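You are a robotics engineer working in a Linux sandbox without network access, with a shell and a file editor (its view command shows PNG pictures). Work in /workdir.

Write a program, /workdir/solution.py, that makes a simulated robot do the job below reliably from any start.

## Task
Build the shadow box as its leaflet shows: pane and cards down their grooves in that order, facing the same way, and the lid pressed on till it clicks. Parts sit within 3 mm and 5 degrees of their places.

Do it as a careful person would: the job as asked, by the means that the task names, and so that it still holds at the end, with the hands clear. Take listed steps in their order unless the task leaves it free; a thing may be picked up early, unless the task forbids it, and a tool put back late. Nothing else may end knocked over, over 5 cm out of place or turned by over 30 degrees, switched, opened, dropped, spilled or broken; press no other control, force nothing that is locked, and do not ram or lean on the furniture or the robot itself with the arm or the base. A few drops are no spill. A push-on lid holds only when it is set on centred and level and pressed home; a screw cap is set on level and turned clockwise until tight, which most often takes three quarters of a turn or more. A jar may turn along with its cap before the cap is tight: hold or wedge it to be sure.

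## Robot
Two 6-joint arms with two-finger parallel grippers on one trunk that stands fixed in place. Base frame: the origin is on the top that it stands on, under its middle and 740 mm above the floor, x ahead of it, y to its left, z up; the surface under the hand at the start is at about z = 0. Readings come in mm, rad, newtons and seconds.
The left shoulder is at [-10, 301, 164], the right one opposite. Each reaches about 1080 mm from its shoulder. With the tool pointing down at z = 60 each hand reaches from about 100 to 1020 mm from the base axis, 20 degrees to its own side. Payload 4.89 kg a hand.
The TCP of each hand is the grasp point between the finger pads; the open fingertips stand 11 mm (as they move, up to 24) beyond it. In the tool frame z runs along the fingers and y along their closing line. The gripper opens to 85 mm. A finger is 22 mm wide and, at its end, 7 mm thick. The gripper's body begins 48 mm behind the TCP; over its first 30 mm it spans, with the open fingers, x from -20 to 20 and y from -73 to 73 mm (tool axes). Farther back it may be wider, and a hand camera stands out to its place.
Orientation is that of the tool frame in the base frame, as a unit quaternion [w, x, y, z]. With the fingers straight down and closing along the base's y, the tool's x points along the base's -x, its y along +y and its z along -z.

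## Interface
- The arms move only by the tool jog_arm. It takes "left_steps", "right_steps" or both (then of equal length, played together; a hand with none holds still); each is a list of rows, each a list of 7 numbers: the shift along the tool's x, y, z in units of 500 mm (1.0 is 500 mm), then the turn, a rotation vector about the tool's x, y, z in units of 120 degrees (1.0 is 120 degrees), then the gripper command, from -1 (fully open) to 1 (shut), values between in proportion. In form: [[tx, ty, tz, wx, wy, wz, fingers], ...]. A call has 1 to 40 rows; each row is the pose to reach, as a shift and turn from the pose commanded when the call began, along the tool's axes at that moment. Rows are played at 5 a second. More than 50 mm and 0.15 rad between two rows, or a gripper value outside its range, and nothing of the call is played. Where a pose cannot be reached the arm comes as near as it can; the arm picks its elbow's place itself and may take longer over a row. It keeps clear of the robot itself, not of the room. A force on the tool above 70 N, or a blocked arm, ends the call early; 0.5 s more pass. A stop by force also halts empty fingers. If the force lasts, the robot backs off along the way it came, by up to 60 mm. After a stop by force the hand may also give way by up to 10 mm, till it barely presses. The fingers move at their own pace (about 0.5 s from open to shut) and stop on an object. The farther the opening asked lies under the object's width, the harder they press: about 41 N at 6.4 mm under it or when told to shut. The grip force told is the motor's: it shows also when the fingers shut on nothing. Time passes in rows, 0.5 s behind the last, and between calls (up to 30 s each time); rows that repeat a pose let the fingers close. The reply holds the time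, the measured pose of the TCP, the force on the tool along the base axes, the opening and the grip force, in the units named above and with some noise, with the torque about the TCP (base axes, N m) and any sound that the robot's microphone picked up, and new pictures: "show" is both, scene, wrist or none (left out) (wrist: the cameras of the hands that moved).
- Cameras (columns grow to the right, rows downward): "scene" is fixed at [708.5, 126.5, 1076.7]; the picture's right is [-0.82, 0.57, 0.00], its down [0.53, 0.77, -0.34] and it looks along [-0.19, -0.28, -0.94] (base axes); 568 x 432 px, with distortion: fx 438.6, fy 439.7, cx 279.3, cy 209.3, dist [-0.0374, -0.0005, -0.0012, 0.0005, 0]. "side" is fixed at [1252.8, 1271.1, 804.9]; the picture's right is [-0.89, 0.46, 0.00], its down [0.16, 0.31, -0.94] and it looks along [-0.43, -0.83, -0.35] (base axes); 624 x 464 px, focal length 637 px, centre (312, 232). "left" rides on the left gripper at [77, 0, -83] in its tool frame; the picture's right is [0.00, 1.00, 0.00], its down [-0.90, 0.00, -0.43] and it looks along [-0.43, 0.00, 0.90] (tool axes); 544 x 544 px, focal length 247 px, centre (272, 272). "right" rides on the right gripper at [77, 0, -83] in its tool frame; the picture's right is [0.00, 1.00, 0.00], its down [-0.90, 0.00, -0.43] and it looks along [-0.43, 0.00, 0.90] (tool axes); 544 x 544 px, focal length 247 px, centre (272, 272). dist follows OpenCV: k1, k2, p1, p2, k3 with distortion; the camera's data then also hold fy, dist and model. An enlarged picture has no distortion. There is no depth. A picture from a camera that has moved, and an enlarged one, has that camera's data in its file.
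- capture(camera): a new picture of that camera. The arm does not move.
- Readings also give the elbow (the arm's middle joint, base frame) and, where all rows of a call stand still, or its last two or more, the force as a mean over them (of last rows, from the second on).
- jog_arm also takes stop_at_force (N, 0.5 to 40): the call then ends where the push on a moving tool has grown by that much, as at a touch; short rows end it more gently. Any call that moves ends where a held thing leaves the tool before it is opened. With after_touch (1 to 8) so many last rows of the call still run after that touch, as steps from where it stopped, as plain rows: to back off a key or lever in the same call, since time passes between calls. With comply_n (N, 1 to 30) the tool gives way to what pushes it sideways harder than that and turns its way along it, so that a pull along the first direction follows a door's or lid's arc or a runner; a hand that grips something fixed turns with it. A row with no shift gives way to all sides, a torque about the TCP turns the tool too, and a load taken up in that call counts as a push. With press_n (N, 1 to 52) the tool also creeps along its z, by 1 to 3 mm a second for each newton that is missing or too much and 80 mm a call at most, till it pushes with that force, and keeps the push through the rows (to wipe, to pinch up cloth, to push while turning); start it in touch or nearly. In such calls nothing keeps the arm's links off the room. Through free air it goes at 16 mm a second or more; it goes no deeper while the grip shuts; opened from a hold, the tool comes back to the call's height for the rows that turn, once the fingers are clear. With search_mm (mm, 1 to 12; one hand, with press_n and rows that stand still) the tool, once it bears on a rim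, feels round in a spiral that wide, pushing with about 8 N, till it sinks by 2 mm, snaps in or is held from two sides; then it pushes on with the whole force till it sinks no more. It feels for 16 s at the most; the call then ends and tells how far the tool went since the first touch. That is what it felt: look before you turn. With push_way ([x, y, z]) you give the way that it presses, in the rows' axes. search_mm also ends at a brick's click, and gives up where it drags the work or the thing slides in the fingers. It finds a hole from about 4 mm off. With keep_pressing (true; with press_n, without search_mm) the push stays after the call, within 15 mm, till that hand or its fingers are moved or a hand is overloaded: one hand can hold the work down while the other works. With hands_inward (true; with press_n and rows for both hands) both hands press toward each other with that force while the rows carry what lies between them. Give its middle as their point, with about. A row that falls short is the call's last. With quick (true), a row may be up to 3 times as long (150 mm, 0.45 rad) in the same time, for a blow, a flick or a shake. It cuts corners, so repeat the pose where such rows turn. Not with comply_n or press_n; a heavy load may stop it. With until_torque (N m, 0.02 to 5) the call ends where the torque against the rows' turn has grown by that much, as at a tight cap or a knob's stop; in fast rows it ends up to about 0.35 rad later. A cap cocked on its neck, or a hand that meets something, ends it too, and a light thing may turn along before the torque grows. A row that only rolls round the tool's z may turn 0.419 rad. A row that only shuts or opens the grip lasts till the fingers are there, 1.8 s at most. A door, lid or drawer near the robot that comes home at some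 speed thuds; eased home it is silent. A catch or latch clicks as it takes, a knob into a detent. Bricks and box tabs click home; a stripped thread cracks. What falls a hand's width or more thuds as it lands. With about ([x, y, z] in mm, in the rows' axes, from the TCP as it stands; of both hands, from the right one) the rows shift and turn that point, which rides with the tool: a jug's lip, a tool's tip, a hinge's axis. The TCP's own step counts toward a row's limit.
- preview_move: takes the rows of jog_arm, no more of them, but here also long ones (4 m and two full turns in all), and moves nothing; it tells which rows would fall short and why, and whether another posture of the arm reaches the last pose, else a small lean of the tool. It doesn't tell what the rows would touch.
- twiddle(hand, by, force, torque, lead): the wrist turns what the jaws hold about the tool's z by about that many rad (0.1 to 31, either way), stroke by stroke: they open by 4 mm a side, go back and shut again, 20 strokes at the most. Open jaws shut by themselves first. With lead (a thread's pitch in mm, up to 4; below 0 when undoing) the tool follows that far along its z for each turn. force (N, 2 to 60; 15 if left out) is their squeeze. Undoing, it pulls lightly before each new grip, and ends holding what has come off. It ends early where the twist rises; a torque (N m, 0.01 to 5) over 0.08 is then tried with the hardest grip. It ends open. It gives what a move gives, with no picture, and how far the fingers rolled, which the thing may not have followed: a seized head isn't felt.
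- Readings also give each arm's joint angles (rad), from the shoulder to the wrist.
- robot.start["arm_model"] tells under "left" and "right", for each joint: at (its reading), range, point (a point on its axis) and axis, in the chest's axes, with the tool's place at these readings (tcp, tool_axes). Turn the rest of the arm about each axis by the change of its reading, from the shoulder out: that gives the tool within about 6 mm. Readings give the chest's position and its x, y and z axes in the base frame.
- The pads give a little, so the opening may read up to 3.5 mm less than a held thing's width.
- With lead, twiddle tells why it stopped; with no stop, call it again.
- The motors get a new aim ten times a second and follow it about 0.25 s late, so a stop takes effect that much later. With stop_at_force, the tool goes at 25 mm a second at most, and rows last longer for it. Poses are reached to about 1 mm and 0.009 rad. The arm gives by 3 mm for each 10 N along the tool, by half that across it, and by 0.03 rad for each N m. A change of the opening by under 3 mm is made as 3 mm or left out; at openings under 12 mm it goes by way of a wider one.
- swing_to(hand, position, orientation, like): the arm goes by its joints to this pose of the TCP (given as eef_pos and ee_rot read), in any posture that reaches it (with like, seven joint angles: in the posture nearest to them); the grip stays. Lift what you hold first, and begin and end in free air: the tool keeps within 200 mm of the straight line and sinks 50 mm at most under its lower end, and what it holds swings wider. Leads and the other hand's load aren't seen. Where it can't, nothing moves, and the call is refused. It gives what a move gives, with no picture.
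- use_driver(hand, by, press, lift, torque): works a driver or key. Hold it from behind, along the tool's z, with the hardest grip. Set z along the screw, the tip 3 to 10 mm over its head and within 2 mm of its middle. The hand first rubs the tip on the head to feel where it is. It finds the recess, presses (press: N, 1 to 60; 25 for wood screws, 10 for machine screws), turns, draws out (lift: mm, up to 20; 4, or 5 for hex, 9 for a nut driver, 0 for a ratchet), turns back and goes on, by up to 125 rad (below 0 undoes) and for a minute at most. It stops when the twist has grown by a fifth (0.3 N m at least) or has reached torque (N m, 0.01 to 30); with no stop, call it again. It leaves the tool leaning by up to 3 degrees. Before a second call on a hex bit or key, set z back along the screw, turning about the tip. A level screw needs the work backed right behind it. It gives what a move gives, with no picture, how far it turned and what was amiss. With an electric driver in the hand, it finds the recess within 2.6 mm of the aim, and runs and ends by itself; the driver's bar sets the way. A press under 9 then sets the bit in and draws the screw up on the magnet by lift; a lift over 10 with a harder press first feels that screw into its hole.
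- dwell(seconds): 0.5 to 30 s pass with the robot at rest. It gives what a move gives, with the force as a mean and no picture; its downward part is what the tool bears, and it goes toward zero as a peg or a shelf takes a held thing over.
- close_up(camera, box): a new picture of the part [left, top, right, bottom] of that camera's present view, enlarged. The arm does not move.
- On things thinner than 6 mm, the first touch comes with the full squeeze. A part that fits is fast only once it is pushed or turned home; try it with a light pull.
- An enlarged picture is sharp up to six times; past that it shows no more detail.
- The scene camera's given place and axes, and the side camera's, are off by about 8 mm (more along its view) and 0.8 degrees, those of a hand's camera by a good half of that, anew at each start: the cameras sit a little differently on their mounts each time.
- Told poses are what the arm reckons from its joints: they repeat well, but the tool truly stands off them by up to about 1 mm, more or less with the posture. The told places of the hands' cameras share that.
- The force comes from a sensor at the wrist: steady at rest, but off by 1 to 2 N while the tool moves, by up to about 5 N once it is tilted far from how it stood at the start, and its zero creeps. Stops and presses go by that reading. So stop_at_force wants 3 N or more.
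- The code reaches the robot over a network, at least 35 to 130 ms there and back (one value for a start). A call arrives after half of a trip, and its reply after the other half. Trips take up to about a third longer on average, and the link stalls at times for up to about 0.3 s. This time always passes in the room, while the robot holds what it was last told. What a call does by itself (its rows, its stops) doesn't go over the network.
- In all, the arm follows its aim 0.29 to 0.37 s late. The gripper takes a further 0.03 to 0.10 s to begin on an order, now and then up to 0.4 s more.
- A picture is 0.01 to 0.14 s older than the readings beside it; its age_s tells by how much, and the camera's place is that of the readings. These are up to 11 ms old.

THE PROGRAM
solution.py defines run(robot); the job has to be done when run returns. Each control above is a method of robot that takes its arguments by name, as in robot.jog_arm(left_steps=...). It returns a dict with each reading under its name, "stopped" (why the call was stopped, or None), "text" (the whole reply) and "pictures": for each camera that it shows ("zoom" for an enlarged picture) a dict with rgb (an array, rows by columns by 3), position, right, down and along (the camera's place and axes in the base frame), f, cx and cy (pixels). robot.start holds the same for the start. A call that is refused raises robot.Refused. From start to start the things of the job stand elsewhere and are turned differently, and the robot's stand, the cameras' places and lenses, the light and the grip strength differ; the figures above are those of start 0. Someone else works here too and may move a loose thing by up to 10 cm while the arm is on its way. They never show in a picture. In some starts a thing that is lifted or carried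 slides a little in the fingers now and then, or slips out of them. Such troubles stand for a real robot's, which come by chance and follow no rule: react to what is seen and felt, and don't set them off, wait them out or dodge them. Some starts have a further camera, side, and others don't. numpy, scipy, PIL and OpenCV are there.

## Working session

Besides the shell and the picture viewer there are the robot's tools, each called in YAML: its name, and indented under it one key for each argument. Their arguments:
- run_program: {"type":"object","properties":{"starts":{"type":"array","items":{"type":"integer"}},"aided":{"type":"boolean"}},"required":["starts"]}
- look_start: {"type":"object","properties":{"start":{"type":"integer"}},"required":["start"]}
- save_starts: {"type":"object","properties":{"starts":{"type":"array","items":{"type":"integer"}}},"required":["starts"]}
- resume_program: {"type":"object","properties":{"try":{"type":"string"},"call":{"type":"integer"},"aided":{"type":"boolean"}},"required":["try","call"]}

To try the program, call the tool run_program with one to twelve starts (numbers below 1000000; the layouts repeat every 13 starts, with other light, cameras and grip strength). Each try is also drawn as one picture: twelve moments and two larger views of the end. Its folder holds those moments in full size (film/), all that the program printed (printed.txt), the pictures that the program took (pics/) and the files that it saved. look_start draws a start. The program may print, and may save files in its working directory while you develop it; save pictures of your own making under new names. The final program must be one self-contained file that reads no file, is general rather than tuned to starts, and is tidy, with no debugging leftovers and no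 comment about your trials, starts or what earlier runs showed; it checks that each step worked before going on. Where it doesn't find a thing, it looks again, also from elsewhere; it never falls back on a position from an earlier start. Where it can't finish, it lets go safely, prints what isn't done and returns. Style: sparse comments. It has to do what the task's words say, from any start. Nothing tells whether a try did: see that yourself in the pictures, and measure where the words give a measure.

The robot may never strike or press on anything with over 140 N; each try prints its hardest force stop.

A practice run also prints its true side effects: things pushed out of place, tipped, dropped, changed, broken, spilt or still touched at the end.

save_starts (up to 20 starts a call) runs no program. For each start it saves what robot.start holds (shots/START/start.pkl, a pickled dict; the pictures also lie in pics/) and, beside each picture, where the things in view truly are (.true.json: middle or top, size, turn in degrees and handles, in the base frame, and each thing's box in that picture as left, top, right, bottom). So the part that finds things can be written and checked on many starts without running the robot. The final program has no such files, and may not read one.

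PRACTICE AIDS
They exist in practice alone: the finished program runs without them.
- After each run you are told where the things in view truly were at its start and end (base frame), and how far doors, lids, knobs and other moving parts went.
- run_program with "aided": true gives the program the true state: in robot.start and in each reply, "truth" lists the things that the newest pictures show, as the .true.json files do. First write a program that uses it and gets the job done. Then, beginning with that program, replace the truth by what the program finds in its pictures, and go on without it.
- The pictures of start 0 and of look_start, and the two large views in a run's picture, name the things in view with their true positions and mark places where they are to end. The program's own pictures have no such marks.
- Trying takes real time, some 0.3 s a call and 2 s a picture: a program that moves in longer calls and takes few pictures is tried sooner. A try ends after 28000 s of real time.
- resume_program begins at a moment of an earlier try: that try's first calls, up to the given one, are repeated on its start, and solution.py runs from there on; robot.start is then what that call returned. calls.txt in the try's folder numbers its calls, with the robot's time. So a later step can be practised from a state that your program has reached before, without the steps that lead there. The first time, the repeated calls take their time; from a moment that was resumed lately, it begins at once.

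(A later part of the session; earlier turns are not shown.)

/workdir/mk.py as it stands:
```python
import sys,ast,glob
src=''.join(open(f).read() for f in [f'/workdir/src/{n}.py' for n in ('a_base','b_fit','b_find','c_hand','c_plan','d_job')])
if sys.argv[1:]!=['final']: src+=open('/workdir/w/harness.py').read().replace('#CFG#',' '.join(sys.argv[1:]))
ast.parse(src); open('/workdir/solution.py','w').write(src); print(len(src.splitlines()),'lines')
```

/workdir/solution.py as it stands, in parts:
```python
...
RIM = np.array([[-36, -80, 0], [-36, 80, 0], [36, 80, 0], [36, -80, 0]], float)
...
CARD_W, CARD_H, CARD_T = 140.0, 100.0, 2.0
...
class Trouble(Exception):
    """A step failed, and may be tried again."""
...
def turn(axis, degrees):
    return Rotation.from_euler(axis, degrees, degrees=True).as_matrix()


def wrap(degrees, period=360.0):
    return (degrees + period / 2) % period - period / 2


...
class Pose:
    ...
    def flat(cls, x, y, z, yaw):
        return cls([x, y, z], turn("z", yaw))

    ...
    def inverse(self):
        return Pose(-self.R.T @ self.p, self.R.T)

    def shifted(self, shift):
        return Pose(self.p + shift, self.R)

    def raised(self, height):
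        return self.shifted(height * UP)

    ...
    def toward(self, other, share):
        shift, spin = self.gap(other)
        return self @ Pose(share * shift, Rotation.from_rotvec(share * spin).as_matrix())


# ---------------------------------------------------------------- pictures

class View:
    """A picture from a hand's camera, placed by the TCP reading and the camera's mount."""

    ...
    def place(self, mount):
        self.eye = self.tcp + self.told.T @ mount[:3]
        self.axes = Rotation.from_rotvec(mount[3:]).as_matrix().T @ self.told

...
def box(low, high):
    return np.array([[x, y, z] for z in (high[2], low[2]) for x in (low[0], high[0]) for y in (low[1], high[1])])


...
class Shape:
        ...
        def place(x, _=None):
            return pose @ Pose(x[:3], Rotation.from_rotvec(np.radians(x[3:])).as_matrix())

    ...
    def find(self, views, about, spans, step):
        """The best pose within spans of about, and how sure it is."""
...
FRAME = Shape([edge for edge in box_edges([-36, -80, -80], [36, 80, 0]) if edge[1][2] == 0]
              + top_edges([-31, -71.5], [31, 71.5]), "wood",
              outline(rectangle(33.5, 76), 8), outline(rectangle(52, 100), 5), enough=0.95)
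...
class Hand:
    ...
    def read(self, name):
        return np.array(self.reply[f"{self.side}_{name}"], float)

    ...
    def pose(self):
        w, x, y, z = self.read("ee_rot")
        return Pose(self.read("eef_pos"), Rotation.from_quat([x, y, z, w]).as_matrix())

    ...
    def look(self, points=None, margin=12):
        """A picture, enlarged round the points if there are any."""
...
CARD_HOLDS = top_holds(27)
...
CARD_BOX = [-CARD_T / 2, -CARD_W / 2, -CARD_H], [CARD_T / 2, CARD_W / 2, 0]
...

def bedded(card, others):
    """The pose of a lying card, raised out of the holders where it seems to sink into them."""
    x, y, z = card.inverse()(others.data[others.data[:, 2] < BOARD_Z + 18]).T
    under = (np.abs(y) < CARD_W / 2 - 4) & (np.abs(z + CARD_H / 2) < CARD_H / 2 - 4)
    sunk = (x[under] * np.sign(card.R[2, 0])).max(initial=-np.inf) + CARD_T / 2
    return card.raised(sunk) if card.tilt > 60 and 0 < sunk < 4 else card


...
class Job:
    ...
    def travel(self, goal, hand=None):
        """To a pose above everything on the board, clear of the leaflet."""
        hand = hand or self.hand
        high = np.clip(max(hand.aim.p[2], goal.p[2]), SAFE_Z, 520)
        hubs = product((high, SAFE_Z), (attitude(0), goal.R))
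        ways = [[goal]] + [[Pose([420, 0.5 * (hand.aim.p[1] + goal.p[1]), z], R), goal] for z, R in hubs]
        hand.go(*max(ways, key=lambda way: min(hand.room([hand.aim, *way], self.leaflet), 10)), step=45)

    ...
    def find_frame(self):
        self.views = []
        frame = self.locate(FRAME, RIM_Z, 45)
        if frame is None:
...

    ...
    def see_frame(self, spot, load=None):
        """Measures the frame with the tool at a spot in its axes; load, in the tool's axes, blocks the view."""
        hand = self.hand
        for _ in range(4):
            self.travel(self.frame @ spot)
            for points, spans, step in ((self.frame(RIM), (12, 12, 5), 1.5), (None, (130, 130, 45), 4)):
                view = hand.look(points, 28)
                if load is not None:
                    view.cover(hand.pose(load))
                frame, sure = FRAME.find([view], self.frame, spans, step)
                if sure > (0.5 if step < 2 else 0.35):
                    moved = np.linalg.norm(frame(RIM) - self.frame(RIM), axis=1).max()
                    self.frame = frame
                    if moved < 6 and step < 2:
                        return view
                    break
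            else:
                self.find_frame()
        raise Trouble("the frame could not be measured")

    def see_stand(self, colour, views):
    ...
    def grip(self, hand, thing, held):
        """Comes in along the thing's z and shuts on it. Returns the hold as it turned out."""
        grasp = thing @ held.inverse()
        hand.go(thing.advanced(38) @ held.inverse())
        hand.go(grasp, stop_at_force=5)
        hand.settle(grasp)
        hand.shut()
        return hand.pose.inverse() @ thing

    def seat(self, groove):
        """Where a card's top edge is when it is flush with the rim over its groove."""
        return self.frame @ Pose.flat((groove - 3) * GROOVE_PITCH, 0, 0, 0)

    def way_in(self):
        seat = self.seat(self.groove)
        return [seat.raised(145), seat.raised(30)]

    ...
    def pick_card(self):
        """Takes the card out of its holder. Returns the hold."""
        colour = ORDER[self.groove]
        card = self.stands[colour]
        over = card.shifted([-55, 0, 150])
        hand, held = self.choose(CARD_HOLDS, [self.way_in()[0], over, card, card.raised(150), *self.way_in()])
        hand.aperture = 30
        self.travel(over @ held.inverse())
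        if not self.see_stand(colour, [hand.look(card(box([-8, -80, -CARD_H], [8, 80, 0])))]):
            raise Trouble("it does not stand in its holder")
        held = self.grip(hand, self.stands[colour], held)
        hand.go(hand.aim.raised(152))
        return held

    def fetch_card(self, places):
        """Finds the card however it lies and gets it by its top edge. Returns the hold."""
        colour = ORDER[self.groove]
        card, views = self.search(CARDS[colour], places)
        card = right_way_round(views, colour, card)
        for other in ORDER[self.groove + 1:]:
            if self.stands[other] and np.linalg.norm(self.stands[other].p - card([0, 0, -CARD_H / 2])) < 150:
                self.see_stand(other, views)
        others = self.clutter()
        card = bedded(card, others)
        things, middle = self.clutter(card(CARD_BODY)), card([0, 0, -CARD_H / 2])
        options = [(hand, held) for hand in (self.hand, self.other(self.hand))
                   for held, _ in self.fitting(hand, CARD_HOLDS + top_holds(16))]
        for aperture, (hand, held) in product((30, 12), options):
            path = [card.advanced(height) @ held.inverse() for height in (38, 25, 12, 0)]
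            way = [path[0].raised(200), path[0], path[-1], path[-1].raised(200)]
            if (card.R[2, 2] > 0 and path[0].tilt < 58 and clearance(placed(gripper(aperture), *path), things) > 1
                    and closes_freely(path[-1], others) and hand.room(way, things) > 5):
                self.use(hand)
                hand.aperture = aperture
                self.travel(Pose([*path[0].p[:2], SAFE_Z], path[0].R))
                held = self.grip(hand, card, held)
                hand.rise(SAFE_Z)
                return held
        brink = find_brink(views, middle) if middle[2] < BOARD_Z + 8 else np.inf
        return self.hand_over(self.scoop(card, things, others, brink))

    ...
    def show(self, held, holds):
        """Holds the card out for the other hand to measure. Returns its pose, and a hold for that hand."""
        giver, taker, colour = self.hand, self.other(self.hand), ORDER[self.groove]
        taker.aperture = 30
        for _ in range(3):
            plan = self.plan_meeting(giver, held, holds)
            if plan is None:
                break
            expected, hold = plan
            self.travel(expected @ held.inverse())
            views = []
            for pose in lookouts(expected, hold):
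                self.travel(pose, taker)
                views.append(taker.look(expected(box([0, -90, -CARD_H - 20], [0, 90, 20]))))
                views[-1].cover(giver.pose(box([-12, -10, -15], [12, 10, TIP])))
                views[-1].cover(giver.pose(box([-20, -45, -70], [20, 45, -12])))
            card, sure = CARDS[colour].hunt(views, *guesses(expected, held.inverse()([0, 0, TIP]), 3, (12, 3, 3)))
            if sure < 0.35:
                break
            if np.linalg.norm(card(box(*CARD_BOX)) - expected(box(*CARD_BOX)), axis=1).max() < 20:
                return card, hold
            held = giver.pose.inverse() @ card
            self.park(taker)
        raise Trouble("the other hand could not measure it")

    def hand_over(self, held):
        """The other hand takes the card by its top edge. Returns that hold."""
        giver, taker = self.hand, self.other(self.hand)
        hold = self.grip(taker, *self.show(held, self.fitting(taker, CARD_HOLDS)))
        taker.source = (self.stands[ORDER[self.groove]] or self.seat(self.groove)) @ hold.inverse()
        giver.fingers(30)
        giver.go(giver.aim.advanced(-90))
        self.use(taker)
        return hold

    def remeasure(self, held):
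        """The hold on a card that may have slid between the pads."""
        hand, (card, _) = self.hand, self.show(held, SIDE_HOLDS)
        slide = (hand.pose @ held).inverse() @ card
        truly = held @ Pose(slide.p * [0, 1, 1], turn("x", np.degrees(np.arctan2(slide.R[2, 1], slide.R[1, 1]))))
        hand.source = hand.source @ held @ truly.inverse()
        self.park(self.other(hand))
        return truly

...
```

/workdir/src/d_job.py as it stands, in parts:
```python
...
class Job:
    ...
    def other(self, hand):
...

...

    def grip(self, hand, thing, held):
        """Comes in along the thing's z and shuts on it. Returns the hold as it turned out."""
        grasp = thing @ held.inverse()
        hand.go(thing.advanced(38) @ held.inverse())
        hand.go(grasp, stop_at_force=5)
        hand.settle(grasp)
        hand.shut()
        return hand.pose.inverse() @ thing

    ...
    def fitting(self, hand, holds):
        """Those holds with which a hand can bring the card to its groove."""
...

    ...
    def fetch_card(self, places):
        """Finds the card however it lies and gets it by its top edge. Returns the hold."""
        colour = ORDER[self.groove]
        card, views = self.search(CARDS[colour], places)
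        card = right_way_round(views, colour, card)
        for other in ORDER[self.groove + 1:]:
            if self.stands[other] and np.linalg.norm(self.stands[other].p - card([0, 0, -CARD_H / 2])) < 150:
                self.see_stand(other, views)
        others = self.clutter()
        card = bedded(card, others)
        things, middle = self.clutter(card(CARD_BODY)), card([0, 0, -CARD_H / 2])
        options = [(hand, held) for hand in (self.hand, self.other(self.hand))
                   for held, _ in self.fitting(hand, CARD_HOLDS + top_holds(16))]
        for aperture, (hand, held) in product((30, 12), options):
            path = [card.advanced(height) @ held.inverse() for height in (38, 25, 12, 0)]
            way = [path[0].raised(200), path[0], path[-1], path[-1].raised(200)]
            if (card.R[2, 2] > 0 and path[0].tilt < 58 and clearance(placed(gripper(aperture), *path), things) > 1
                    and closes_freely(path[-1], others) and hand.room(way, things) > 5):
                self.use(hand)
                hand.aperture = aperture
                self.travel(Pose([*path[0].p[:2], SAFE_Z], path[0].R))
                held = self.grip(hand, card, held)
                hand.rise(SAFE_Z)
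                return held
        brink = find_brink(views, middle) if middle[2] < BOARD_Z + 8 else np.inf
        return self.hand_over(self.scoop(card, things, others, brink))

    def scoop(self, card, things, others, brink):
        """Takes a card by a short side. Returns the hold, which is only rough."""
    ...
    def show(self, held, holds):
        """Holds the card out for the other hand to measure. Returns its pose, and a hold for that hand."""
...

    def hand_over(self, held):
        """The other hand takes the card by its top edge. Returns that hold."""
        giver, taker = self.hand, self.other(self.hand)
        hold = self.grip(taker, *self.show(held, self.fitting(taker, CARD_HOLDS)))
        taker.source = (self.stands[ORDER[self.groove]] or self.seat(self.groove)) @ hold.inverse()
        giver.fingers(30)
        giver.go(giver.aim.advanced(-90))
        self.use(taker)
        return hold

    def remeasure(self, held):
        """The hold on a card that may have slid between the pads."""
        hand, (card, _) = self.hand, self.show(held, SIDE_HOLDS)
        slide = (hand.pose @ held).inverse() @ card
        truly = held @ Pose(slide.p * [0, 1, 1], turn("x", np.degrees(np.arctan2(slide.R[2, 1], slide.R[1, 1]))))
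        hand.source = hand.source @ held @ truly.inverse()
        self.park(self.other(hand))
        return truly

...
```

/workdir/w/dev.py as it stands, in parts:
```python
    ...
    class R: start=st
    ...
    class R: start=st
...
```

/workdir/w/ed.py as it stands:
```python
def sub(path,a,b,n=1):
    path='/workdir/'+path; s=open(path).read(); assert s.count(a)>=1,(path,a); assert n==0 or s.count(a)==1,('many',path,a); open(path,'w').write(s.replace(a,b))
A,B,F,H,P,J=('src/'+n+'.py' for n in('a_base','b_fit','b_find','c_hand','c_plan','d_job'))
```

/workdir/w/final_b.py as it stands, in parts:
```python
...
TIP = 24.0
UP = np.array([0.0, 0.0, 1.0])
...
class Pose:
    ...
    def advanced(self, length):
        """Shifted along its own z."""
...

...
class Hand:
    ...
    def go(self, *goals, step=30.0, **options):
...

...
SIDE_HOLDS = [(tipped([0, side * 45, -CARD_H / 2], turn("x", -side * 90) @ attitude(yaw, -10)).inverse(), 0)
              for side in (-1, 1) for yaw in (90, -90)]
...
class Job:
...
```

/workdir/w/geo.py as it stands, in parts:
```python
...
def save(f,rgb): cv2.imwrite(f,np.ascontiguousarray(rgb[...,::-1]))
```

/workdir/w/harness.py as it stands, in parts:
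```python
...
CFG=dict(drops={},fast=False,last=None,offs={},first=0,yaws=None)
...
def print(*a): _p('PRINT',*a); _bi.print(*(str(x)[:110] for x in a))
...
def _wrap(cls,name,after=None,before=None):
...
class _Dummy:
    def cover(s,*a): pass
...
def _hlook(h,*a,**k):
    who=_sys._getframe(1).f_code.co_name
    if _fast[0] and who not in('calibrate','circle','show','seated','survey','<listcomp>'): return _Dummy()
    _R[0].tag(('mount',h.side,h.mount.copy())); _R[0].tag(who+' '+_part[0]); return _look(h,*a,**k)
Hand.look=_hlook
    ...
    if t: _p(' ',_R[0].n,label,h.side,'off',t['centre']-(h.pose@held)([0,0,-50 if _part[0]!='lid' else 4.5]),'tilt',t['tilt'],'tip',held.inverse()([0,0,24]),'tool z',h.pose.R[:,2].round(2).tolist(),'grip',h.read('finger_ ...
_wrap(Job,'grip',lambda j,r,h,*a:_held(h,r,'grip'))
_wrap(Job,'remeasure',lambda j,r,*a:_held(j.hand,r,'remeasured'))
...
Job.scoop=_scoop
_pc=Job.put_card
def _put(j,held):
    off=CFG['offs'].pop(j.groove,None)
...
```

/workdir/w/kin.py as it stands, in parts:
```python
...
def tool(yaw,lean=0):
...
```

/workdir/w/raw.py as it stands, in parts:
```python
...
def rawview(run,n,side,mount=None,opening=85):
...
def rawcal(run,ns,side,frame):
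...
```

```bash
cd /workdir && export PYTHONPATH=$PYTHONPATH:w && python3 - <<'E'
from ed import *
sub(J,'''        hand = self.hand
        for _ in range(4):
            self.travel(self.frame @ spot)
            for points, spans, step in ((self.frame(RIM), (12, 12, 5), 1.5), (None, (130, 130, 45), 4)):
                view = hand.look(points, 28)
                if load is not None:
                    view.cover(hand.pose(load))
                frame, sure = FRAME.find([view], self.frame, spans, step)
                if sure > (0.5 if step < 2 else 0.35):
                    moved = np.linalg.norm(frame(RIM) - self.frame(RIM), axis=1).max()
                    self.frame = frame
                    if moved < 6 and step < 2:
                        return view
                    break
            else:
                self.find_frame()
        raise Trouble("the frame could not be measured")
''','''        def measure(points, spans, step):
            view = self.hand.look(points, 28)
            if load is not None:
                view.cover(self.hand.pose(load))
            return *FRAME.find([view], self.frame, spans, step), view

        for _ in range(4):
            self.travel(self.frame @ spot)
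            frame, sure, view = measure(self.frame(RIM), (12, 12, 5), 1.5)
            # A doubtful fit counts only if a wide search ends in the same place.
            found, surety, _ = (frame, sure, view) if sure > 0.5 else measure(None, (130, 130, 45), 4)
            if sure > 0.2 and all(farthest(frame, other, RIM) < 6 for other in (found, self.frame)):
                self.frame = frame
                return view
            if surety > 0.35:
                self.frame = found
            else:
                self.find_frame()
        raise Trouble("the frame could not be measured")
''')
sub(J,'''            if np.linalg.norm(card(box(*CARD_BOX)) - expected(box(*CARD_BOX)), axis=1).max() < 20:
''','''            if farthest(card, expected, box(*CARD_BOX)) < 20:
''')
sub(A,'''        return self @ Pose(share * shift, Rotation.from_rotvec(share * spin).as_matrix())
''','''        return self @ Pose(share * shift, Rotation.from_rotvec(share * spin).as_matrix())


def farthest(a, b, points):
    """The most that any of a thing's points shifts between two poses."""
    return np.linalg.norm(a(points) - b(points), axis=1).max()
''')
sub(P,'''def bedded(card, others):''','''def slid(held, seen):
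    """A card's hold, shifted and turned as it was seen, but only within the plane in which the pads keep it."""
    slide = held.inverse() @ seen
    return held @ Pose(slide.p * [0, 1, 1], turn("x", np.degrees(np.arctan2(slide.R[2, 1], slide.R[1, 1]))))


def bedded(card, others):''')
sub(J,'''        return hand.pose.inverse() @ thing

''','''        return hand.pose.inverse() @ thing

    def pinch(self, hand, card, held):
        return slid(held, self.grip(hand, card, held))

''')
sub(J,'held = self.grip(hand, self.stands[colour], held)','held = self.pinch(hand, self.stands[colour], held)')
sub(J,'held = self.grip(hand, card, held)\n                hand.rise','held = self.pinch(hand, card, held)\n                hand.rise')
sub(J,'hold = self.grip(taker, *self.show','hold = self.pinch(taker, *self.show')
sub(J,'''        slide = (hand.pose @ held).inverse() @ card
        truly = held @ Pose(slide.p * [0, 1, 1], turn("x", np.degrees(np.arctan2(slide.R[2, 1], slide.R[1, 1]))))
''','''        truly = slid(held, hand.pose.inverse() @ card)
''')
sub(J,'''        return [seat.raised(145), seat.raised(30)]''','''        return [self.frame.raised(145), seat.raised(114), seat.raised(30)]''')
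sub(J,'''        hand = self.hand
        over = self.frame.inverse() @ self.seat(self.groove).raised(CARD_H) @ held.inverse().shifted([0, aside, 0])
        self.see_frame(over.raised(45), held(box([-2.5, -73, -CARD_H - 10], [2.5, 73, 0])))
        over = self.frame @ over
''','''        hand, over = self.hand, held.inverse().shifted([0, aside, CARD_H])
        # Over the frame's middle the card hides neither long wall.
        self.see_frame(over.raised(45), held(box([-2.5, -73, -CARD_H - 10], [2.5, 73, 0])))
        over = self.seat(self.groove) @ over
''')
p='w/harness.py'; s=open(p).read()
s=s.replace("who=_sys._getframe(1).f_code.co_name\n    if _fast[0]","who=_sys._getframe(1).f_code.co_name\n    if who=='measure': who='see_frame'\n    if _fast[0]")
s=s.replace("who=_sys._getframe(1).f_code.co_name\n    if who not in('fit_mount'","who=_sys._getframe(1).f_code.co_name.replace('measure','see_frame')\n    if who not in('fit_mount'")
s=s.replace("_wrap(Job,'grip',","_wrap(Job,'pinch',")
open(p,'w').write(s)
E
python3 mk.py final && awk 'length>120' solution.py; cat > w/t90.py <<'E'
import raw
from raw import *
run='027_start228'; F=Pose.flat(445,-50,130,0)
m,fr,s=rawcal(run,(9,11,15,18),'left',F)
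for a,b in ((115,116),(118,119),(126,127),(129,130),(331,332)):
    r=[]
    for n,sp,st in((a,(12,12,5),1.5),(b,(130,130,45),4)):
        v=rawview(run,n,'left',m,1.6)
        held=[h for h,c in CARD_HOLDS if abs(wrap((v.tool@h).yaw))<30][0]
        v.cover(v.tool(held(box([-2.5,-73,-CARD_H-10],[2.5,73,0]))))
        r.append(FRAME.find([v],F,sp,st))
    print(a,[round(x[1],2) for x in r],farthest(r[0][0],r[1][0],RIM).round(1),r[0][0].p)
E
python3 w/t90.py
```

```text
1380 lines
115 [np.float64(0.48), np.float64(0.35)] 0.3 [444.38 -48.21 129.95]
118 [np.float64(0.46), np.float64(0.33)] 0.1 [444.27 -48.24 130.05]
126 [np.float64(0.43), np.float64(0.35)] 0.3 [444.11 -48.26 130.07]
129 [np.float64(0.43), np.float64(0.39)] 0.5 [444.52 -48.25 130.04]
331 [np.float64(0.49), np.float64(0.48)] 0.4 [444.05 -48.03 130.01]
```

```bash
cd /workdir && cp -r src src_v9 && python3 mk.py "CFG.update(topple={int(g):int(_rng.choice([-1,1])) for g in _rng.choice(7,2,replace=False)},goon=True)"
```

```text
1547 lines
```

run_program:
  starts: [228,232,212,216]
  aided: true

```text
start 228: the program ran to its end; ended at 768 s after 311 calls; force stops 0; side effects: none; picture: runs/031_start228/film.png
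truly, at the start (base frame, mm): shadow box frame middle [445.0, -50.0, 70.0], turned 90.0 degrees; white rimmed pane middle [573.0, 144.0, 59.0], turned 90.0 degrees; black scenery card middle [502.0, -296.0, 59.0], turned 90.0 degrees; purple scenery card middle [473.0, 144.0, 59.0], turned 90.0 degrees; blue scenery card middle [581.0, -296.0, 59.0], turned 90.0 degrees; teal scenery card middle [421.0, -296.0, 59.0], turned 90.0 degrees; pink scenery card middle [372.0, 144.0, 59.0], turned 90.0 degrees; yellow scenery card middle [342.0, -296.0, 59.0], turned 90.0 degrees; shadow box lid middle [590.0, -45.0, 26.0], turned -58.0 degrees; shadow box board middle [471.0, -76.0, 13.0], turned 90.0 degrees; shadow box leaflet middle [165.0, -10.0, 133.0], turned 90.0 degrees
truly, at the end (base frame, mm): shadow box frame middle [446.0, -51.0, 70.0], turned 90.0 degrees; white rimmed pane middle [474.0, -51.0, 73.0], turned 90.0 degrees; black scenery card middle [465.0, -51.0, 73.0], turned 90.0 degrees; purple scenery card middle [455.0, -50.0, 73.0], turned 90.0 degrees; blue scenery card middle [447.0, -50.0, 73.0], turned 90.0 degrees; teal scenery card middle [438.0, -51.0, 73.0], turned 90.0 degrees; pink scenery card middle [428.0, -51.0, 73.0], turned 90.0 degrees; yellow scenery card middle [420.0, -50.0, 73.0], turned 90.0 degrees; shadow box lid middle [446.0, -51.0, 141.0], turned -90.0 degrees
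blue: the right arm did not get through: it fell short
purple: toppled by the harness

start 232: the program ran to its end; ended at 832 s after 347 calls; force stops 0; side effects: none; picture: runs/031_start232/film.png
truly, at the start (base frame, mm): shadow box frame middle [445.0, 50.0, 70.0], turned 90.0 degrees; white rimmed pane middle [577.0, 280.0, 59.0], turned 90.0 degrees; black scenery card middle [506.0, -160.0, 59.0], turned 90.0 degrees; purple scenery card middle [478.0, 280.0, 59.0], turned 90.0 degrees; blue scenery card middle [584.0, -161.0, 59.0], turned 90.0 degrees; teal scenery card middle [424.0, -160.0, 59.0], turned 90.0 degrees; pink scenery card middle [376.0, 280.0, 59.0], turned 90.0 degrees; yellow scenery card middle [346.0, -160.0, 59.0], turned 90.0 degrees; shadow box lid middle [589.0, 92.0, 26.0], turned 98.0 degrees
truly, at the end (base frame, mm): shadow box frame middle [368.0, 90.0, 70.0], turned 90.0 degrees; white rimmed pane middle [395.0, 89.0, 73.0], turned 90.0 degrees; black scenery card middle [386.0, 90.0, 73.0], turned 90.0 degrees; purple scenery card middle [377.0, 88.0, 73.0], turned 90.0 degrees; blue scenery card middle [368.0, 89.0, 73.0], turned 90.0 degrees; teal scenery card middle [359.0, 91.0, 73.0], turned 90.0 degrees; pink scenery card middle [350.0, 89.0, 73.0], turned 90.0 degrees; yellow scenery card middle [341.0, 90.0, 73.0], turned 90.0 degrees; shadow box lid middle [368.0, 90.0, 141.0], turned 90.0 degrees
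blue: toppled by the harness
purple: toppled by the harness

start 212: the program ran to its end; ended at 667 s after 287 calls; force stops 0; side effects: none; picture: runs/031_start212/film.png
truly, at the start (base frame, mm): shadow box frame middle [445.0, 50.0, 70.0], turned 90.0 degrees; white rimmed pane middle [579.0, 263.0, 59.0], turned 90.0 degrees; black scenery card middle [507.0, -176.0, 59.0], turned 90.0 degrees; purple scenery card middle [480.0, 264.0, 59.0], turned 90.0 degrees; blue scenery card middle [586.0, -177.0, 59.0], turned 90.0 degrees; teal scenery card middle [426.0, -176.0, 59.0], turned 90.0 degrees; pink scenery card middle [378.0, 264.0, 59.0], turned 90.0 degrees; yellow scenery card middle [347.0, -176.0, 59.0], turned 90.0 degrees; shadow box lid middle [581.0, 54.0, 26.0], turned 72.0 degrees
truly, at the end (base frame, mm): shadow box frame middle [445.0, 50.0, 70.0], turned 90.0 degrees; white rimmed pane middle [472.0, 50.0, 73.0], turned 90.0 degrees; black scenery card middle [463.0, 51.0, 73.0], turned 90.0 degrees; purple scenery card middle [454.0, 51.0, 73.0], turned 90.0 degrees; blue scenery card middle [446.0, 51.0, 73.0], turned 90.0 degrees; teal scenery card middle [436.0, 51.0, 73.0], turned 90.0 degrees; pink scenery card middle [427.0, 50.0, 73.0], turned 90.0 degrees; yellow scenery card middle [418.0, 51.0, 73.0], turned 90.0 degrees; shadow box lid middle [445.0, 50.0, 141.0], turned 90.0 degrees
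yellow: toppled by the harness
purple: toppled by the harness

start 216: the program ran to its end; ended at 1050 s after 426 calls; force stops 0; side effects: none; picture: runs/031_start216/film.png
truly, at the start (base frame, mm): shadow box frame middle [445.0, 50.0, 70.0], turned 90.0 degrees; white rimmed pane middle [585.0, 287.0, 59.0], turned 90.0 degrees; black scenery card middle [515.0, -153.0, 59.0], turned 90.0 degrees; purple scenery card middle [485.0, 287.0, 59.0], turned 90.0 degrees; blue scenery card middle [594.0, -153.0, 59.0], turned 90.0 degrees; teal scenery card middle [434.0, -153.0, 59.0], turned 90.0 degrees; pink scenery card middle [384.0, 287.0, 59.0], turned 90.0 degrees; yellow scenery card middle [355.0, -153.0, 59.0], turned 90.0 degrees; shadow box lid middle [591.0, 23.0, 26.0], turned 87.0 degrees
truly, at the end (base frame, mm): shadow box frame middle [489.0, 85.0, 70.0], turned 89.0 degrees; white rimmed pane middle [516.0, 86.0, 73.0], turned 89.0 degrees; black scenery card middle [507.0, 85.0, 73.0], turned 90.0 degrees; purple scenery card middle [498.0, 86.0, 73.0], turned 90.0 degrees; blue scenery card middle [488.0, 85.0, 73.0], turned 89.0 degrees; teal scenery card middle [480.0, 85.0, 73.0], turned 89.0 degrees; pink scenery card middle [471.0, 86.0, 73.0], turned 89.0 degrees; yellow scenery card middle [462.0, 86.0, 73.0], turned 90.0 degrees; shadow box lid middle [489.0, 85.0, 141.0], turned 90.0 degrees
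blue: it does not go into its groove
black: toppled by the harness
pane: toppled by the harness
```

```bash
cd /workdir && cp w/final_b.py solution.py; grep -n 'moved' runs/031_start232/log.txt | head -20 | cut -c1-150; echo; sed -n '/^== blue/,/^== purple/p' runs/031_start216/log.txt | grep -v chose | cut -c1-190; grep -n 'moved' runs/031_start216/log.txt | head -12 | cut -c1-150
```

```text
2:   [moved] 14 shadow box frame [445.0, 50.0, 70.0] [367.0, 92.0, 70.0] 90.0 0
78:   [moved] 244 white rimmed pane [578.0, 280.0, 59.0] [577.0, 277.0, 59.0] 89.0 0

== blue 112 360 MB
  114 see_stand blue [ 593.6 -153.7  108.9] -0.5 sure 0.74 err [-0.8 -0.7 -0.1] -0.5 tilt 0
  122 grip right off [-0.3  0.7 -0. ] tilt 1 tip [ -0.   -0.4 -26.5] tool z [0.0, 0.17, -0.99] grip 28.3 1.5
  125 see_frame box frame [489.6  84.4 130.1] -1.1 sure 0.71 err [ 0.6 -0.6  0.1] -0.1 tilt 0
   [stop] 126 stopped in row 3 (right hand): the force on the tool changed by as much as was asked; the  [489.0, 79.4, 245.2] [-0.6, -0.8, 0.4] [-0.11, -0.07, -0.01]
  133 hunt blue [ 489.5 -117.8  323.5] 179.9 sure 0.78 err [ 0.2  0.4 -0.2] -4.1 tilt 53
  139 hunt blue [477.7 -34.6 306.3] 177.2 sure 0.86 err [-0.7  0.1 -0.7] -1.8 tilt 44
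  140 remeasured right off [ 2.1 -0.1  0.7] tilt 44 tip [-0.   0.5  0.9] tool z [0.0, 0.59, -0.81] grip 28.2 1.5
  143 see_frame box frame [489.   84.2 130.1] -1.1 sure 0.80 err [ 0.  -0.8  0.1] -0.1 tilt 0
  147 slide right off [-4.   2.   1.4] tilt 4 tip [-0.   0.5  0.9] tool z [-0.0, 0.15, -0.99] grip 27.7 1.5
   [stop] 148 stopped in row 23 (right hand): the force on the tool changed by as much as was asked; the [488.6, 81.1, 246.2] [-0.2, -0.2, 0.4] [0.0, -0.03, 0.0]
  155 hunt blue [479.9 -34.7 306.4] 178.1 sure 0.83 err [-0.  -0.2 -0.5] -4.9 tilt 44
  156 remeasured right off [3.5 0.2 0.7] tilt 44 tip [-0.   0.3  0.9] tool z [0.0, 0.59, -0.81] grip 28.4 2.0
  159 see_frame box frame [489.2  84.4 130.4] -1.1 sure 0.78 err [ 0.2 -0.6  0.4] -0.1 tilt 0
  160 slide right off [-5.4  1.2  1.6] tilt 4 tip [-0.   0.3  0.9] tool z [0.0, 0.14, -0.99] grip 27.6 2.0
   [stop] 161 stopped in row 19 (right hand): the force on the tool changed by as much as was asked; the [489.6, 82.1, 251.3] [0.0, -0.9, 0.3] [-0.06, -0.01, 0.01]
  168 hunt blue [479.8 -34.5 305.8] 178.1 sure 0.84 err [-0.2 -0.4 -0.6] -3.9 tilt 43
  169 remeasured right off [ 3.6 -0.7  0.8] tilt 43 tip [-0.   0.2  0.9] tool z [-0.0, 0.59, -0.81] grip 28.0 2.0
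  172 see_frame box frame [489.1  84.5 130.1] -1.1 sure 0.77 err [ 0.1 -0.5  0.1] -0.1 tilt 0
  175 slide right off [-5.   1.1  1.4] tilt 5 tip [-0.   0.2  0.9] tool z [0.0, 0.12, -0.99] grip 27.9 2.0
   [stop] 176 stopped in row 23 (right hand): the force on the tool changed by as much as was asked; the [489.2, 80.0, 246.1] [-0.1, -0.5, 0.7] [0.02, -0.04, 0.01]
PRINT blue: it does not go into its groove
   [stop] 184 stopped in row 10 (right hand): the force on the tool changed by as much as was asked; the [593.7, -155.7, 147.9] [-0.5, 0.3, 1.0] [-0.05, -0.09, 0.0]
  190 see_frame box frame [489.4  84.5 130. ] -1.1 sure 0.73 err [ 0.4 -0.5  0. ] -0.1 tilt 0
  strip 0.0
  197 hunt blue [ 584.2 -152.9  124.4] 0.8 sure 0.58 err [-1.8 -0.6 -0.6] -0.2 tilt 0
  204 hunt blue [ 585.1 -152.   124.9] 0.6 sure 0.72 err [-1.2  0.4 -0.1] -0.4 tilt 0
  lies n [1.0, 0.01, -0.01] up [0.01, -0.01, 1.0] corners [124. 125.  25.  24.]
  204 see_stand black [ 516.3 -152.3  109.5] -0.4 sure 0.69 err [-0.5  0.7  0.5] -0.4 tilt 2
  208 grip right off [-0.1 -0.4  0.1] tilt 0 tip [ -0.    0.2 -26.3] tool z [-0.01, 0.18, -0.98] grip 28.2 1.5
  211 see_frame box frame [489.2  84.5 130. ] -1.1 sure 0.73 err [ 0.2 -0.5  0. ] -0.1 tilt 0
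  218 slide right off [-1.1  0.7 -4.1] tilt 0 tip [ -0.    0.2 -26.3] tool z [0.0, 0.17, -0.98] grip 28.5 2.0
  224 see_frame box frame [489.4  84.7 130.1] -1.1 sure 0.74 err [ 0.4 -0.3  0.1] -0.1 tilt 0
  strip 0.9
  end [0. 0. 3.] 89.0 0
== purple 227 412 MB
2:   [moved] 14 shadow box frame [445.0, 50.0, 70.0] [489.0, 85.0, 70.0] 89.0 0
```

```bash
cd /workdir && sed -n '/^== blue/,/^== purple/p' runs/031_start228/log.txt | cut -c1-190; grep -h 'see_frame' runs/031_start228/log.txt | awk '{for(i=1;i<=NF;i++) if($i=="sure") printf "%s ",$(i+1)}'; echo; grep -h ' slide ' runs/031_*/log.txt | sed 's/.*off \[\([^]]*\)\].*/\1/' | awk '{printf "%s,%s ",$1,$2}'
```

```text
== blue 82 363 MB
  chose right -90 [-0.   4.2 -3.4] room 14
  84 see_stand blue [ 581.1 -296.6  109. ] -0.3 sure 0.72 err [ 1.5 -0.6  0. ] -0.3 tilt 0
  87 grip right off [-0.5  0.6 -0. ] tilt 1 tip [ -0.    0.  -27.3] tool z [-0.01, -0.17, -0.98] grip 30.2 1.6
  topple -1
   [moved] 91 black scenery card [502.0, -296.0, 59.0] [499.0, -296.0, 59.0] 90.0 3
PRINT blue: the right arm did not get through: it fell short
  107 hunt blue [ 602.8 -295.    25.9] 92.0 sure 0.58 err [ 0.8  0.9 -0.1] -88.0 tilt 90
  114 hunt blue [ 602.9 -295.1   25.6] 102.9 sure 0.55 err [ 0.9  0.7 -0.3] -77.1 tilt 90
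  lies n [0.0, -0.01, 1.0] up [-1.0, -0.0, 0.0] corners [24. 25. 25. 24.]
  114 see_stand black [ 496.8 -295.7  108. ] -0.2 sure 0.40 err [-1.4  0.3 -1. ] -0.2 tilt 3
  shut 121 right [ 584.5 -219.7   42.1] [0.36, -0.61, -0.7] F [ 1.4 -0.4  5.9] open 6.0
  123 scooped right off [ 1.3 -5.6 -5.4] tilt 71 tip [  0.   61.3 -89. ] tool z [0.36, -0.61, -0.71] grip 31.3 2.0
  128 hunt blue [479.1  29.1 309. ] -179.6 sure 0.78 err [0.3 0.1 0.6] 0.4 tilt 27
  shut 137 left [479.3  31.6 303.6] [0.0, -0.61, -0.79] F [-2.  -1.9 -1.1] open 1.6
  137 grip left off [-0.5 -0.1 -0.6] tilt 27 tip [ -0.   -0.4 -27.3] tool z [0.0, -0.61, -0.79] grip 31.4 1.6
  143 see_frame box frame [446.2 -49.3 129.4] -0.0 sure 0.51 err [ 0.2  0.6 -0.6] -0.0 tilt 0
  144 slide left off [-0.4 -0.5 -0.4] tilt 0 tip [ -0.   -0.4 -27.3] tool z [0.0, 0.18, -0.98] grip 30.6 1.6
  chose left 90 [-0.  -4.2 -3.4] room 71
  150 see_frame box frame [446.3 -49.5 129.4] 0.1 sure 0.50 err [ 0.3  0.5 -0.6] 0.1 tilt 0
  151 see_frame box frame [446.3 -49.6 129.2] 0.1 sure 0.41 err [ 0.3  0.4 -0.8] 0.1 tilt 0
  strip 0.91
  end [0. 0. 3.] 90.0 0
== purple 154 470 MB
0.75 0.78 0.72 0.74 0.73 0.77 0.51 0.50 0.41 0.50 0.37 0.58 0.61 0.78 0.57 0.49 0.41 0.86 
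0.3,-0.1 -0.1,-0.5 -0.2,0.2 -0.1,-0.3 -0.5,0.1 -0.3,0. -0.1,-0.7 -0.2,-0.3 -0.7,0.7 -0.8,1.4 -0.6,1.3 -4.,2. -5.4,1.2 -5.,1.1 -1.1,0.7 -1.1,1.4 -0.5,-0.9 -0.2,-0.5 -0.9,0.6 -0.4,0.2 -0.,-0.1 -0.2,-0.9 -0.4,-0.5 -0.2,0. -0.5,-0.1 0.3,-0.6 -0.3,-0.7 -0.7,-0.5 -0.6,-0.8 -1.,1.1 -0.5,0. -0.8,1.2 -0.3,0.5 -0.9,-0.6 -0.4,0. 
```

```bash
cd /workdir && python3 -c "
from PIL import Image
Image.open('runs/031_start232/film.png').crop((0,600,640,1000)).resize((1120,700)).save('w/m.png')"
```

```text
(no output)
```

View /workdir/w/m.png

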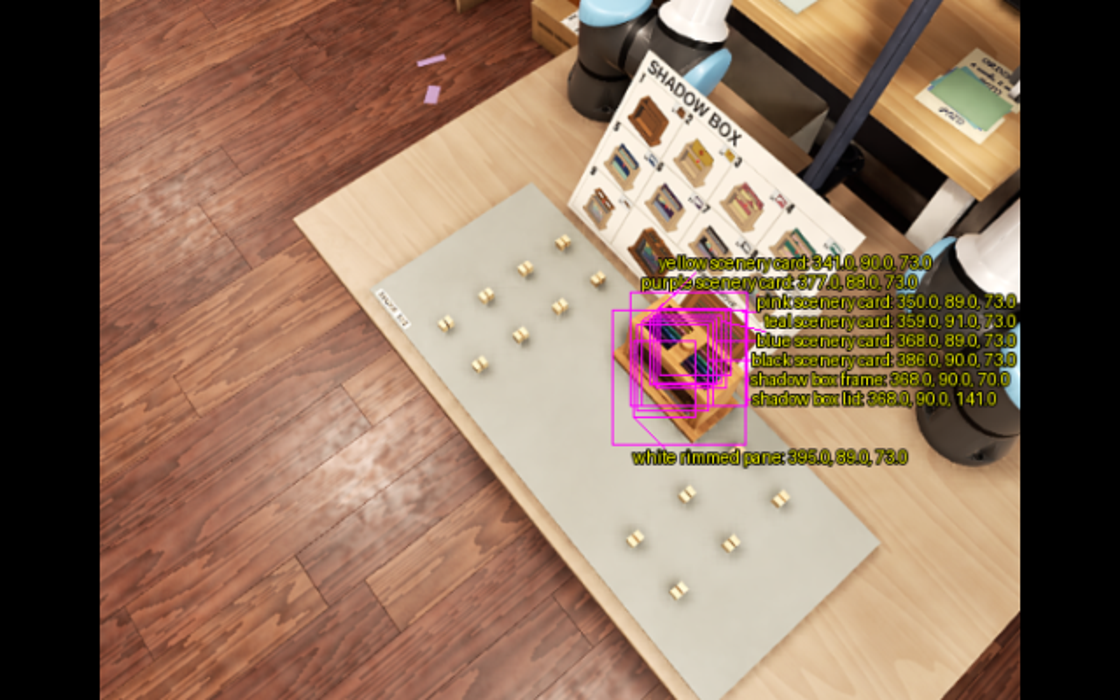

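```bash
cd /workdir && export PYTHONPATH=$PYTHONPATH:w && python3 - <<'E'
from ed import *
sub(J,'''    def grip(self, hand, thing, held):
        """Comes in along the thing's z and shuts on it. Returns the hold as it turned out."""
        grasp = thing @ held.inverse()
        hand.go(thing.advanced(38) @ held.inverse())
''','''    def grip(self, hand, thing, held, side=UP):
        """Comes in from a side of the thing and shuts on it. Returns the hold as it turned out."""
        grasp = thing @ held.inverse()
        hand.go(grasp.shifted(38 * thing.R @ side))
''')
sub(J,'''    def pinch(self, hand, card, held):
        return slid(held, self.grip(hand, card, held))
''','''    def pinch(self, hand, card, held, side=UP):
        return slid(held, self.grip(hand, card, held, side))
''')
sub(J,'return self.hand_over(self.scoop(card, things, others, brink))','return self.regrip(self.scoop(card, things, others, brink))')
sub(J,'''    def hand_over(self, held):
        """The other hand takes the card by its top edge. Returns that hold."""
        giver, taker = self.hand, self.other(self.hand)
        hold = self.pinch(taker, *self.show(held, self.fitting(taker, CARD_HOLDS)))
''','''    def hand_over(self, card, hold):
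        """The other hand takes the card that was shown to it. Returns its hold."""
        giver, taker = self.hand, self.other(self.hand)
        hold = self.pinch(taker, card, hold, -hold.R[2])
''')
sub(J,'''    def remeasure(self, held):
        """The hold on a card that may have slid between the pads."""
        hand, (card, _) = self.hand, self.show(held, SIDE_HOLDS)
        truly = slid(held, hand.pose.inverse() @ card)
        hand.source = hand.source @ held @ truly.inverse()
''','''    def regrip(self, held):
        """Passes the card to the other hand, which takes it by its top edge. Returns that hold."""
        return self.hand_over(*self.show(held, self.fitting(self.other(self.hand), CARD_HOLDS)))

    def remeasure(self, held):
        """The hold on a card that may have slid between the pads, or a new one if little of it is left."""
        hand, (card, hold) = self.hand, self.show(held, SIDE_HOLDS)
        truly = slid(held, hand.pose.inverse() @ card)
        hand.source = hand.source @ held @ truly.inverse()
        if truly.inverse()([0, 0, TIP])[2] > -12:
            return self.regrip(self.hand_over(card, hold))
''')
E
grep -n 'top_holds(16)' src/*.py; sed -n '/def put_card/,/raise Trouble/p' src/d_job.py
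```

```text
src/d_job.py:245:                   for held, _ in self.fitting(hand, CARD_HOLDS + top_holds(16))]
    def put_card(self, held):
        for attempt, aside in enumerate((0, 0, 1.3, -1.3)):
            self.hand.check_hold()
            held = self.remeasure(held) if attempt else held
            if self.lower(held, aside):
                self.hand.fingers(14)
                return self.hand.go(self.hand.aim.raised(40))
        raise Trouble("it does not go into its groove")
```

```bash
cd /workdir && python3 - <<'E'
p='w/harness.py'; s=open(p).read()
s=s.replace("_pc=Job.put_card\n","""_pin=Job.pinch
def _pinch(j,h,card,held,*a):
    d=CFG.get('shallow',{}).pop(j.groove,None)
    return _pin(j,h,card.raised(d) if d else card,held,*a)
Job.pinch=_pinch
_pc=Job.put_card
""")
open(p,'w').write(s)
E
python3 mk.py "G=[int(g) for g in _rng.choice(7,3,replace=False)]; CFG.update(shallow={g:_rng.uniform(17,22) for g in G},offs={g:(0,0,0,_rng.choice([-4,4])) for g in G},fast=True,goon=True)"
```

```text
1558 lines
```

run_program:
  starts: [210,211,214,219]
  aided: true

```text
start 210: the program ran to its end; ended at 761 s after 313 calls; force stops 0; side effects: none; picture: runs/032_start210/film.png
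truly, at the start (base frame, mm): shadow box frame middle [445.0, -100.0, 70.0], turned 90.0 degrees; white rimmed pane middle [574.0, 97.0, 59.0], turned 90.0 degrees; black scenery card middle [502.0, -343.0, 59.0], turned 90.0 degrees; purple scenery card middle [474.0, 98.0, 59.0], turned 90.0 degrees; blue scenery card middle [581.0, -343.0, 59.0], turned 90.0 degrees; teal scenery card middle [421.0, -342.0, 59.0], turned 90.0 degrees; pink scenery card middle [373.0, 98.0, 59.0], turned 90.0 degrees; yellow scenery card middle [342.0, -342.0, 59.0], turned 90.0 degrees; shadow box lid middle [599.0, -148.0, 26.0], turned -60.0 degrees; shadow box leaflet middle [180.0, -116.0, 133.0], turned 88.0 degrees; shadow box board middle [472.0, -122.0, 13.0], turned 90.0 degrees
truly, at the end (base frame, mm): shadow box frame middle [445.0, -100.0, 70.0], turned 90.0 degrees; white rimmed pane middle [472.0, -99.0, 73.0], turned 90.0 degrees; black scenery card middle [463.0, -99.0, 73.0], turned 90.0 degrees; purple scenery card middle [454.0, -100.0, 73.0], turned 90.0 degrees; blue scenery card middle [445.0, -99.0, 73.0], turned 90.0 degrees; teal scenery card middle [436.0, -101.0, 73.0], turned 90.0 degrees; pink scenery card middle [427.0, -101.0, 73.0], turned 90.0 degrees; yellow scenery card middle [418.0, -100.0, 73.0], turned 90.0 degrees; shadow box lid middle [445.0, -100.0, 141.0], turned -90.0 degrees

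start 211: the program ran to its end; ended at 740 s after 319 calls; force stops 0; side effects: none; picture: runs/032_start211/film.png
truly, at the start (base frame, mm): shadow box frame middle [445.0, 100.0, 70.0], turned 90.0 degrees; white rimmed pane middle [572.0, 320.0, 59.0], turned 90.0 degrees; black scenery card middle [501.0, -120.0, 59.0], turned 90.0 degrees; purple scenery card middle [472.0, 320.0, 59.0], turned 90.0 degrees; blue scenery card middle [580.0, -120.0, 59.0], turned 90.0 degrees; teal scenery card middle [420.0, -120.0, 59.0], turned 90.0 degrees; pink scenery card middle [370.0, 320.0, 59.0], turned 90.0 degrees; yellow scenery card middle [341.0, -120.0, 59.0], turned 90.0 degrees; shadow box lid middle [583.0, 122.0, 26.0], turned -97.0 degrees; shadow box leaflet middle [178.0, -7.0, 133.0], turned 93.0 degrees; shadow box board middle [470.0, 100.0, 13.0], turned 90.0 degrees
truly, at the end (base frame, mm): shadow box frame middle [445.0, 100.0, 70.0], turned 90.0 degrees; white rimmed pane middle [472.0, 100.0, 73.0], turned 90.0 degrees; black scenery card middle [464.0, 101.0, 73.0], turned 90.0 degrees; purple scenery card middle [454.0, 100.0, 73.0], turned 90.0 degrees; blue scenery card middle [445.0, 100.0, 73.0], turned 90.0 degrees; teal scenery card middle [436.0, 101.0, 73.0], turned 90.0 degrees; pink scenery card middle [427.0, 100.0, 73.0], turned 90.0 degrees; yellow scenery card middle [418.0, 99.0, 73.0], turned 90.0 degrees; shadow box lid middle [445.0, 100.0, 141.0], turned -90.0 degrees

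start 214: the program ran to its end; ended at 741 s after 288 calls; force stops 0; side effects: none; picture: runs/032_start214/film.png
truly, at the start (base frame, mm): shadow box frame middle [445.0, 0.0, 70.0], turned 90.0 degrees; white rimmed pane middle [571.0, 220.0, 59.0], turned 90.0 degrees; black scenery card middle [501.0, -220.0, 59.0], turned 90.0 degrees; purple scenery card middle [472.0, 220.0, 59.0], turned 90.0 degrees; blue scenery card middle [580.0, -220.0, 59.0], turned 90.0 degrees; teal scenery card middle [420.0, -220.0, 59.0], turned 90.0 degrees; pink scenery card middle [370.0, 220.0, 59.0], turned 90.0 degrees; yellow scenery card middle [341.0, -220.0, 59.0], turned 90.0 degrees; shadow box lid middle [580.0, 0.0, 26.0], turned 90.0 degrees; shadow box board middle [470.0, 0.0, 13.0], turned 90.0 degrees
truly, at the end (base frame, mm): shadow box frame middle [445.0, 0.0, 70.0], turned 90.0 degrees; white rimmed pane middle [472.0, -1.0, 73.0], turned 90.0 degrees; black scenery card middle [464.0, 0.0, 73.0], turned 90.0 degrees; purple scenery card middle [454.0, 0.0, 73.0], turned 90.0 degrees; blue scenery card middle [445.0, -1.0, 73.0], turned 90.0 degrees; teal scenery card middle [436.0, 0.0, 73.0], turned 90.0 degrees; pink scenery card middle [427.0, 0.0, 73.0], turned 90.0 degrees; yellow scenery card middle [419.0, -1.0, 73.0], turned 90.0 degrees; shadow box lid middle [445.0, 0.0, 141.0], turned 90.0 degrees

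start 219: the program ran to its end; ended at 727 s after 311 calls; force stops 0; side effects: none; picture: runs/032_start219/film.png
truly, at the start (base frame, mm): shadow box frame middle [445.0, 50.0, 70.0], turned 90.0 degrees; white rimmed pane middle [577.0, 280.0, 59.0], turned 90.0 degrees; black scenery card middle [506.0, -160.0, 59.0], turned 90.0 degrees; purple scenery card middle [477.0, 280.0, 59.0], turned 90.0 degrees; blue scenery card middle [585.0, -160.0, 59.0], turned 90.0 degrees; teal scenery card middle [425.0, -160.0, 59.0], turned 90.0 degrees; pink scenery card middle [376.0, 280.0, 59.0], turned 90.0 degrees; yellow scenery card middle [346.0, -160.0, 59.0], turned 90.0 degrees; shadow box lid middle [589.0, 93.0, 26.0], turned 98.0 degrees; shadow box leaflet middle [189.0, -56.0, 133.0], turned 90.0 degrees
truly, at the end (base frame, mm): shadow box frame middle [445.0, 50.0, 70.0], turned 90.0 degrees; white rimmed pane middle [472.0, 50.0, 73.0], turned 90.0 degrees; black scenery card middle [463.0, 50.0, 73.0], turned 90.0 degrees; purple scenery card middle [454.0, 48.0, 73.0], turned 90.0 degrees; blue scenery card middle [445.0, 50.0, 73.0], turned 90.0 degrees; teal scenery card middle [436.0, 50.0, 73.0], turned 90.0 degrees; pink scenery card middle [427.0, 50.0, 73.0], turned 90.0 degrees; yellow scenery card middle [418.0, 49.0, 73.0], turned 90.0 degrees; shadow box lid middle [445.0, 50.0, 141.0], turned 90.0 degrees
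```

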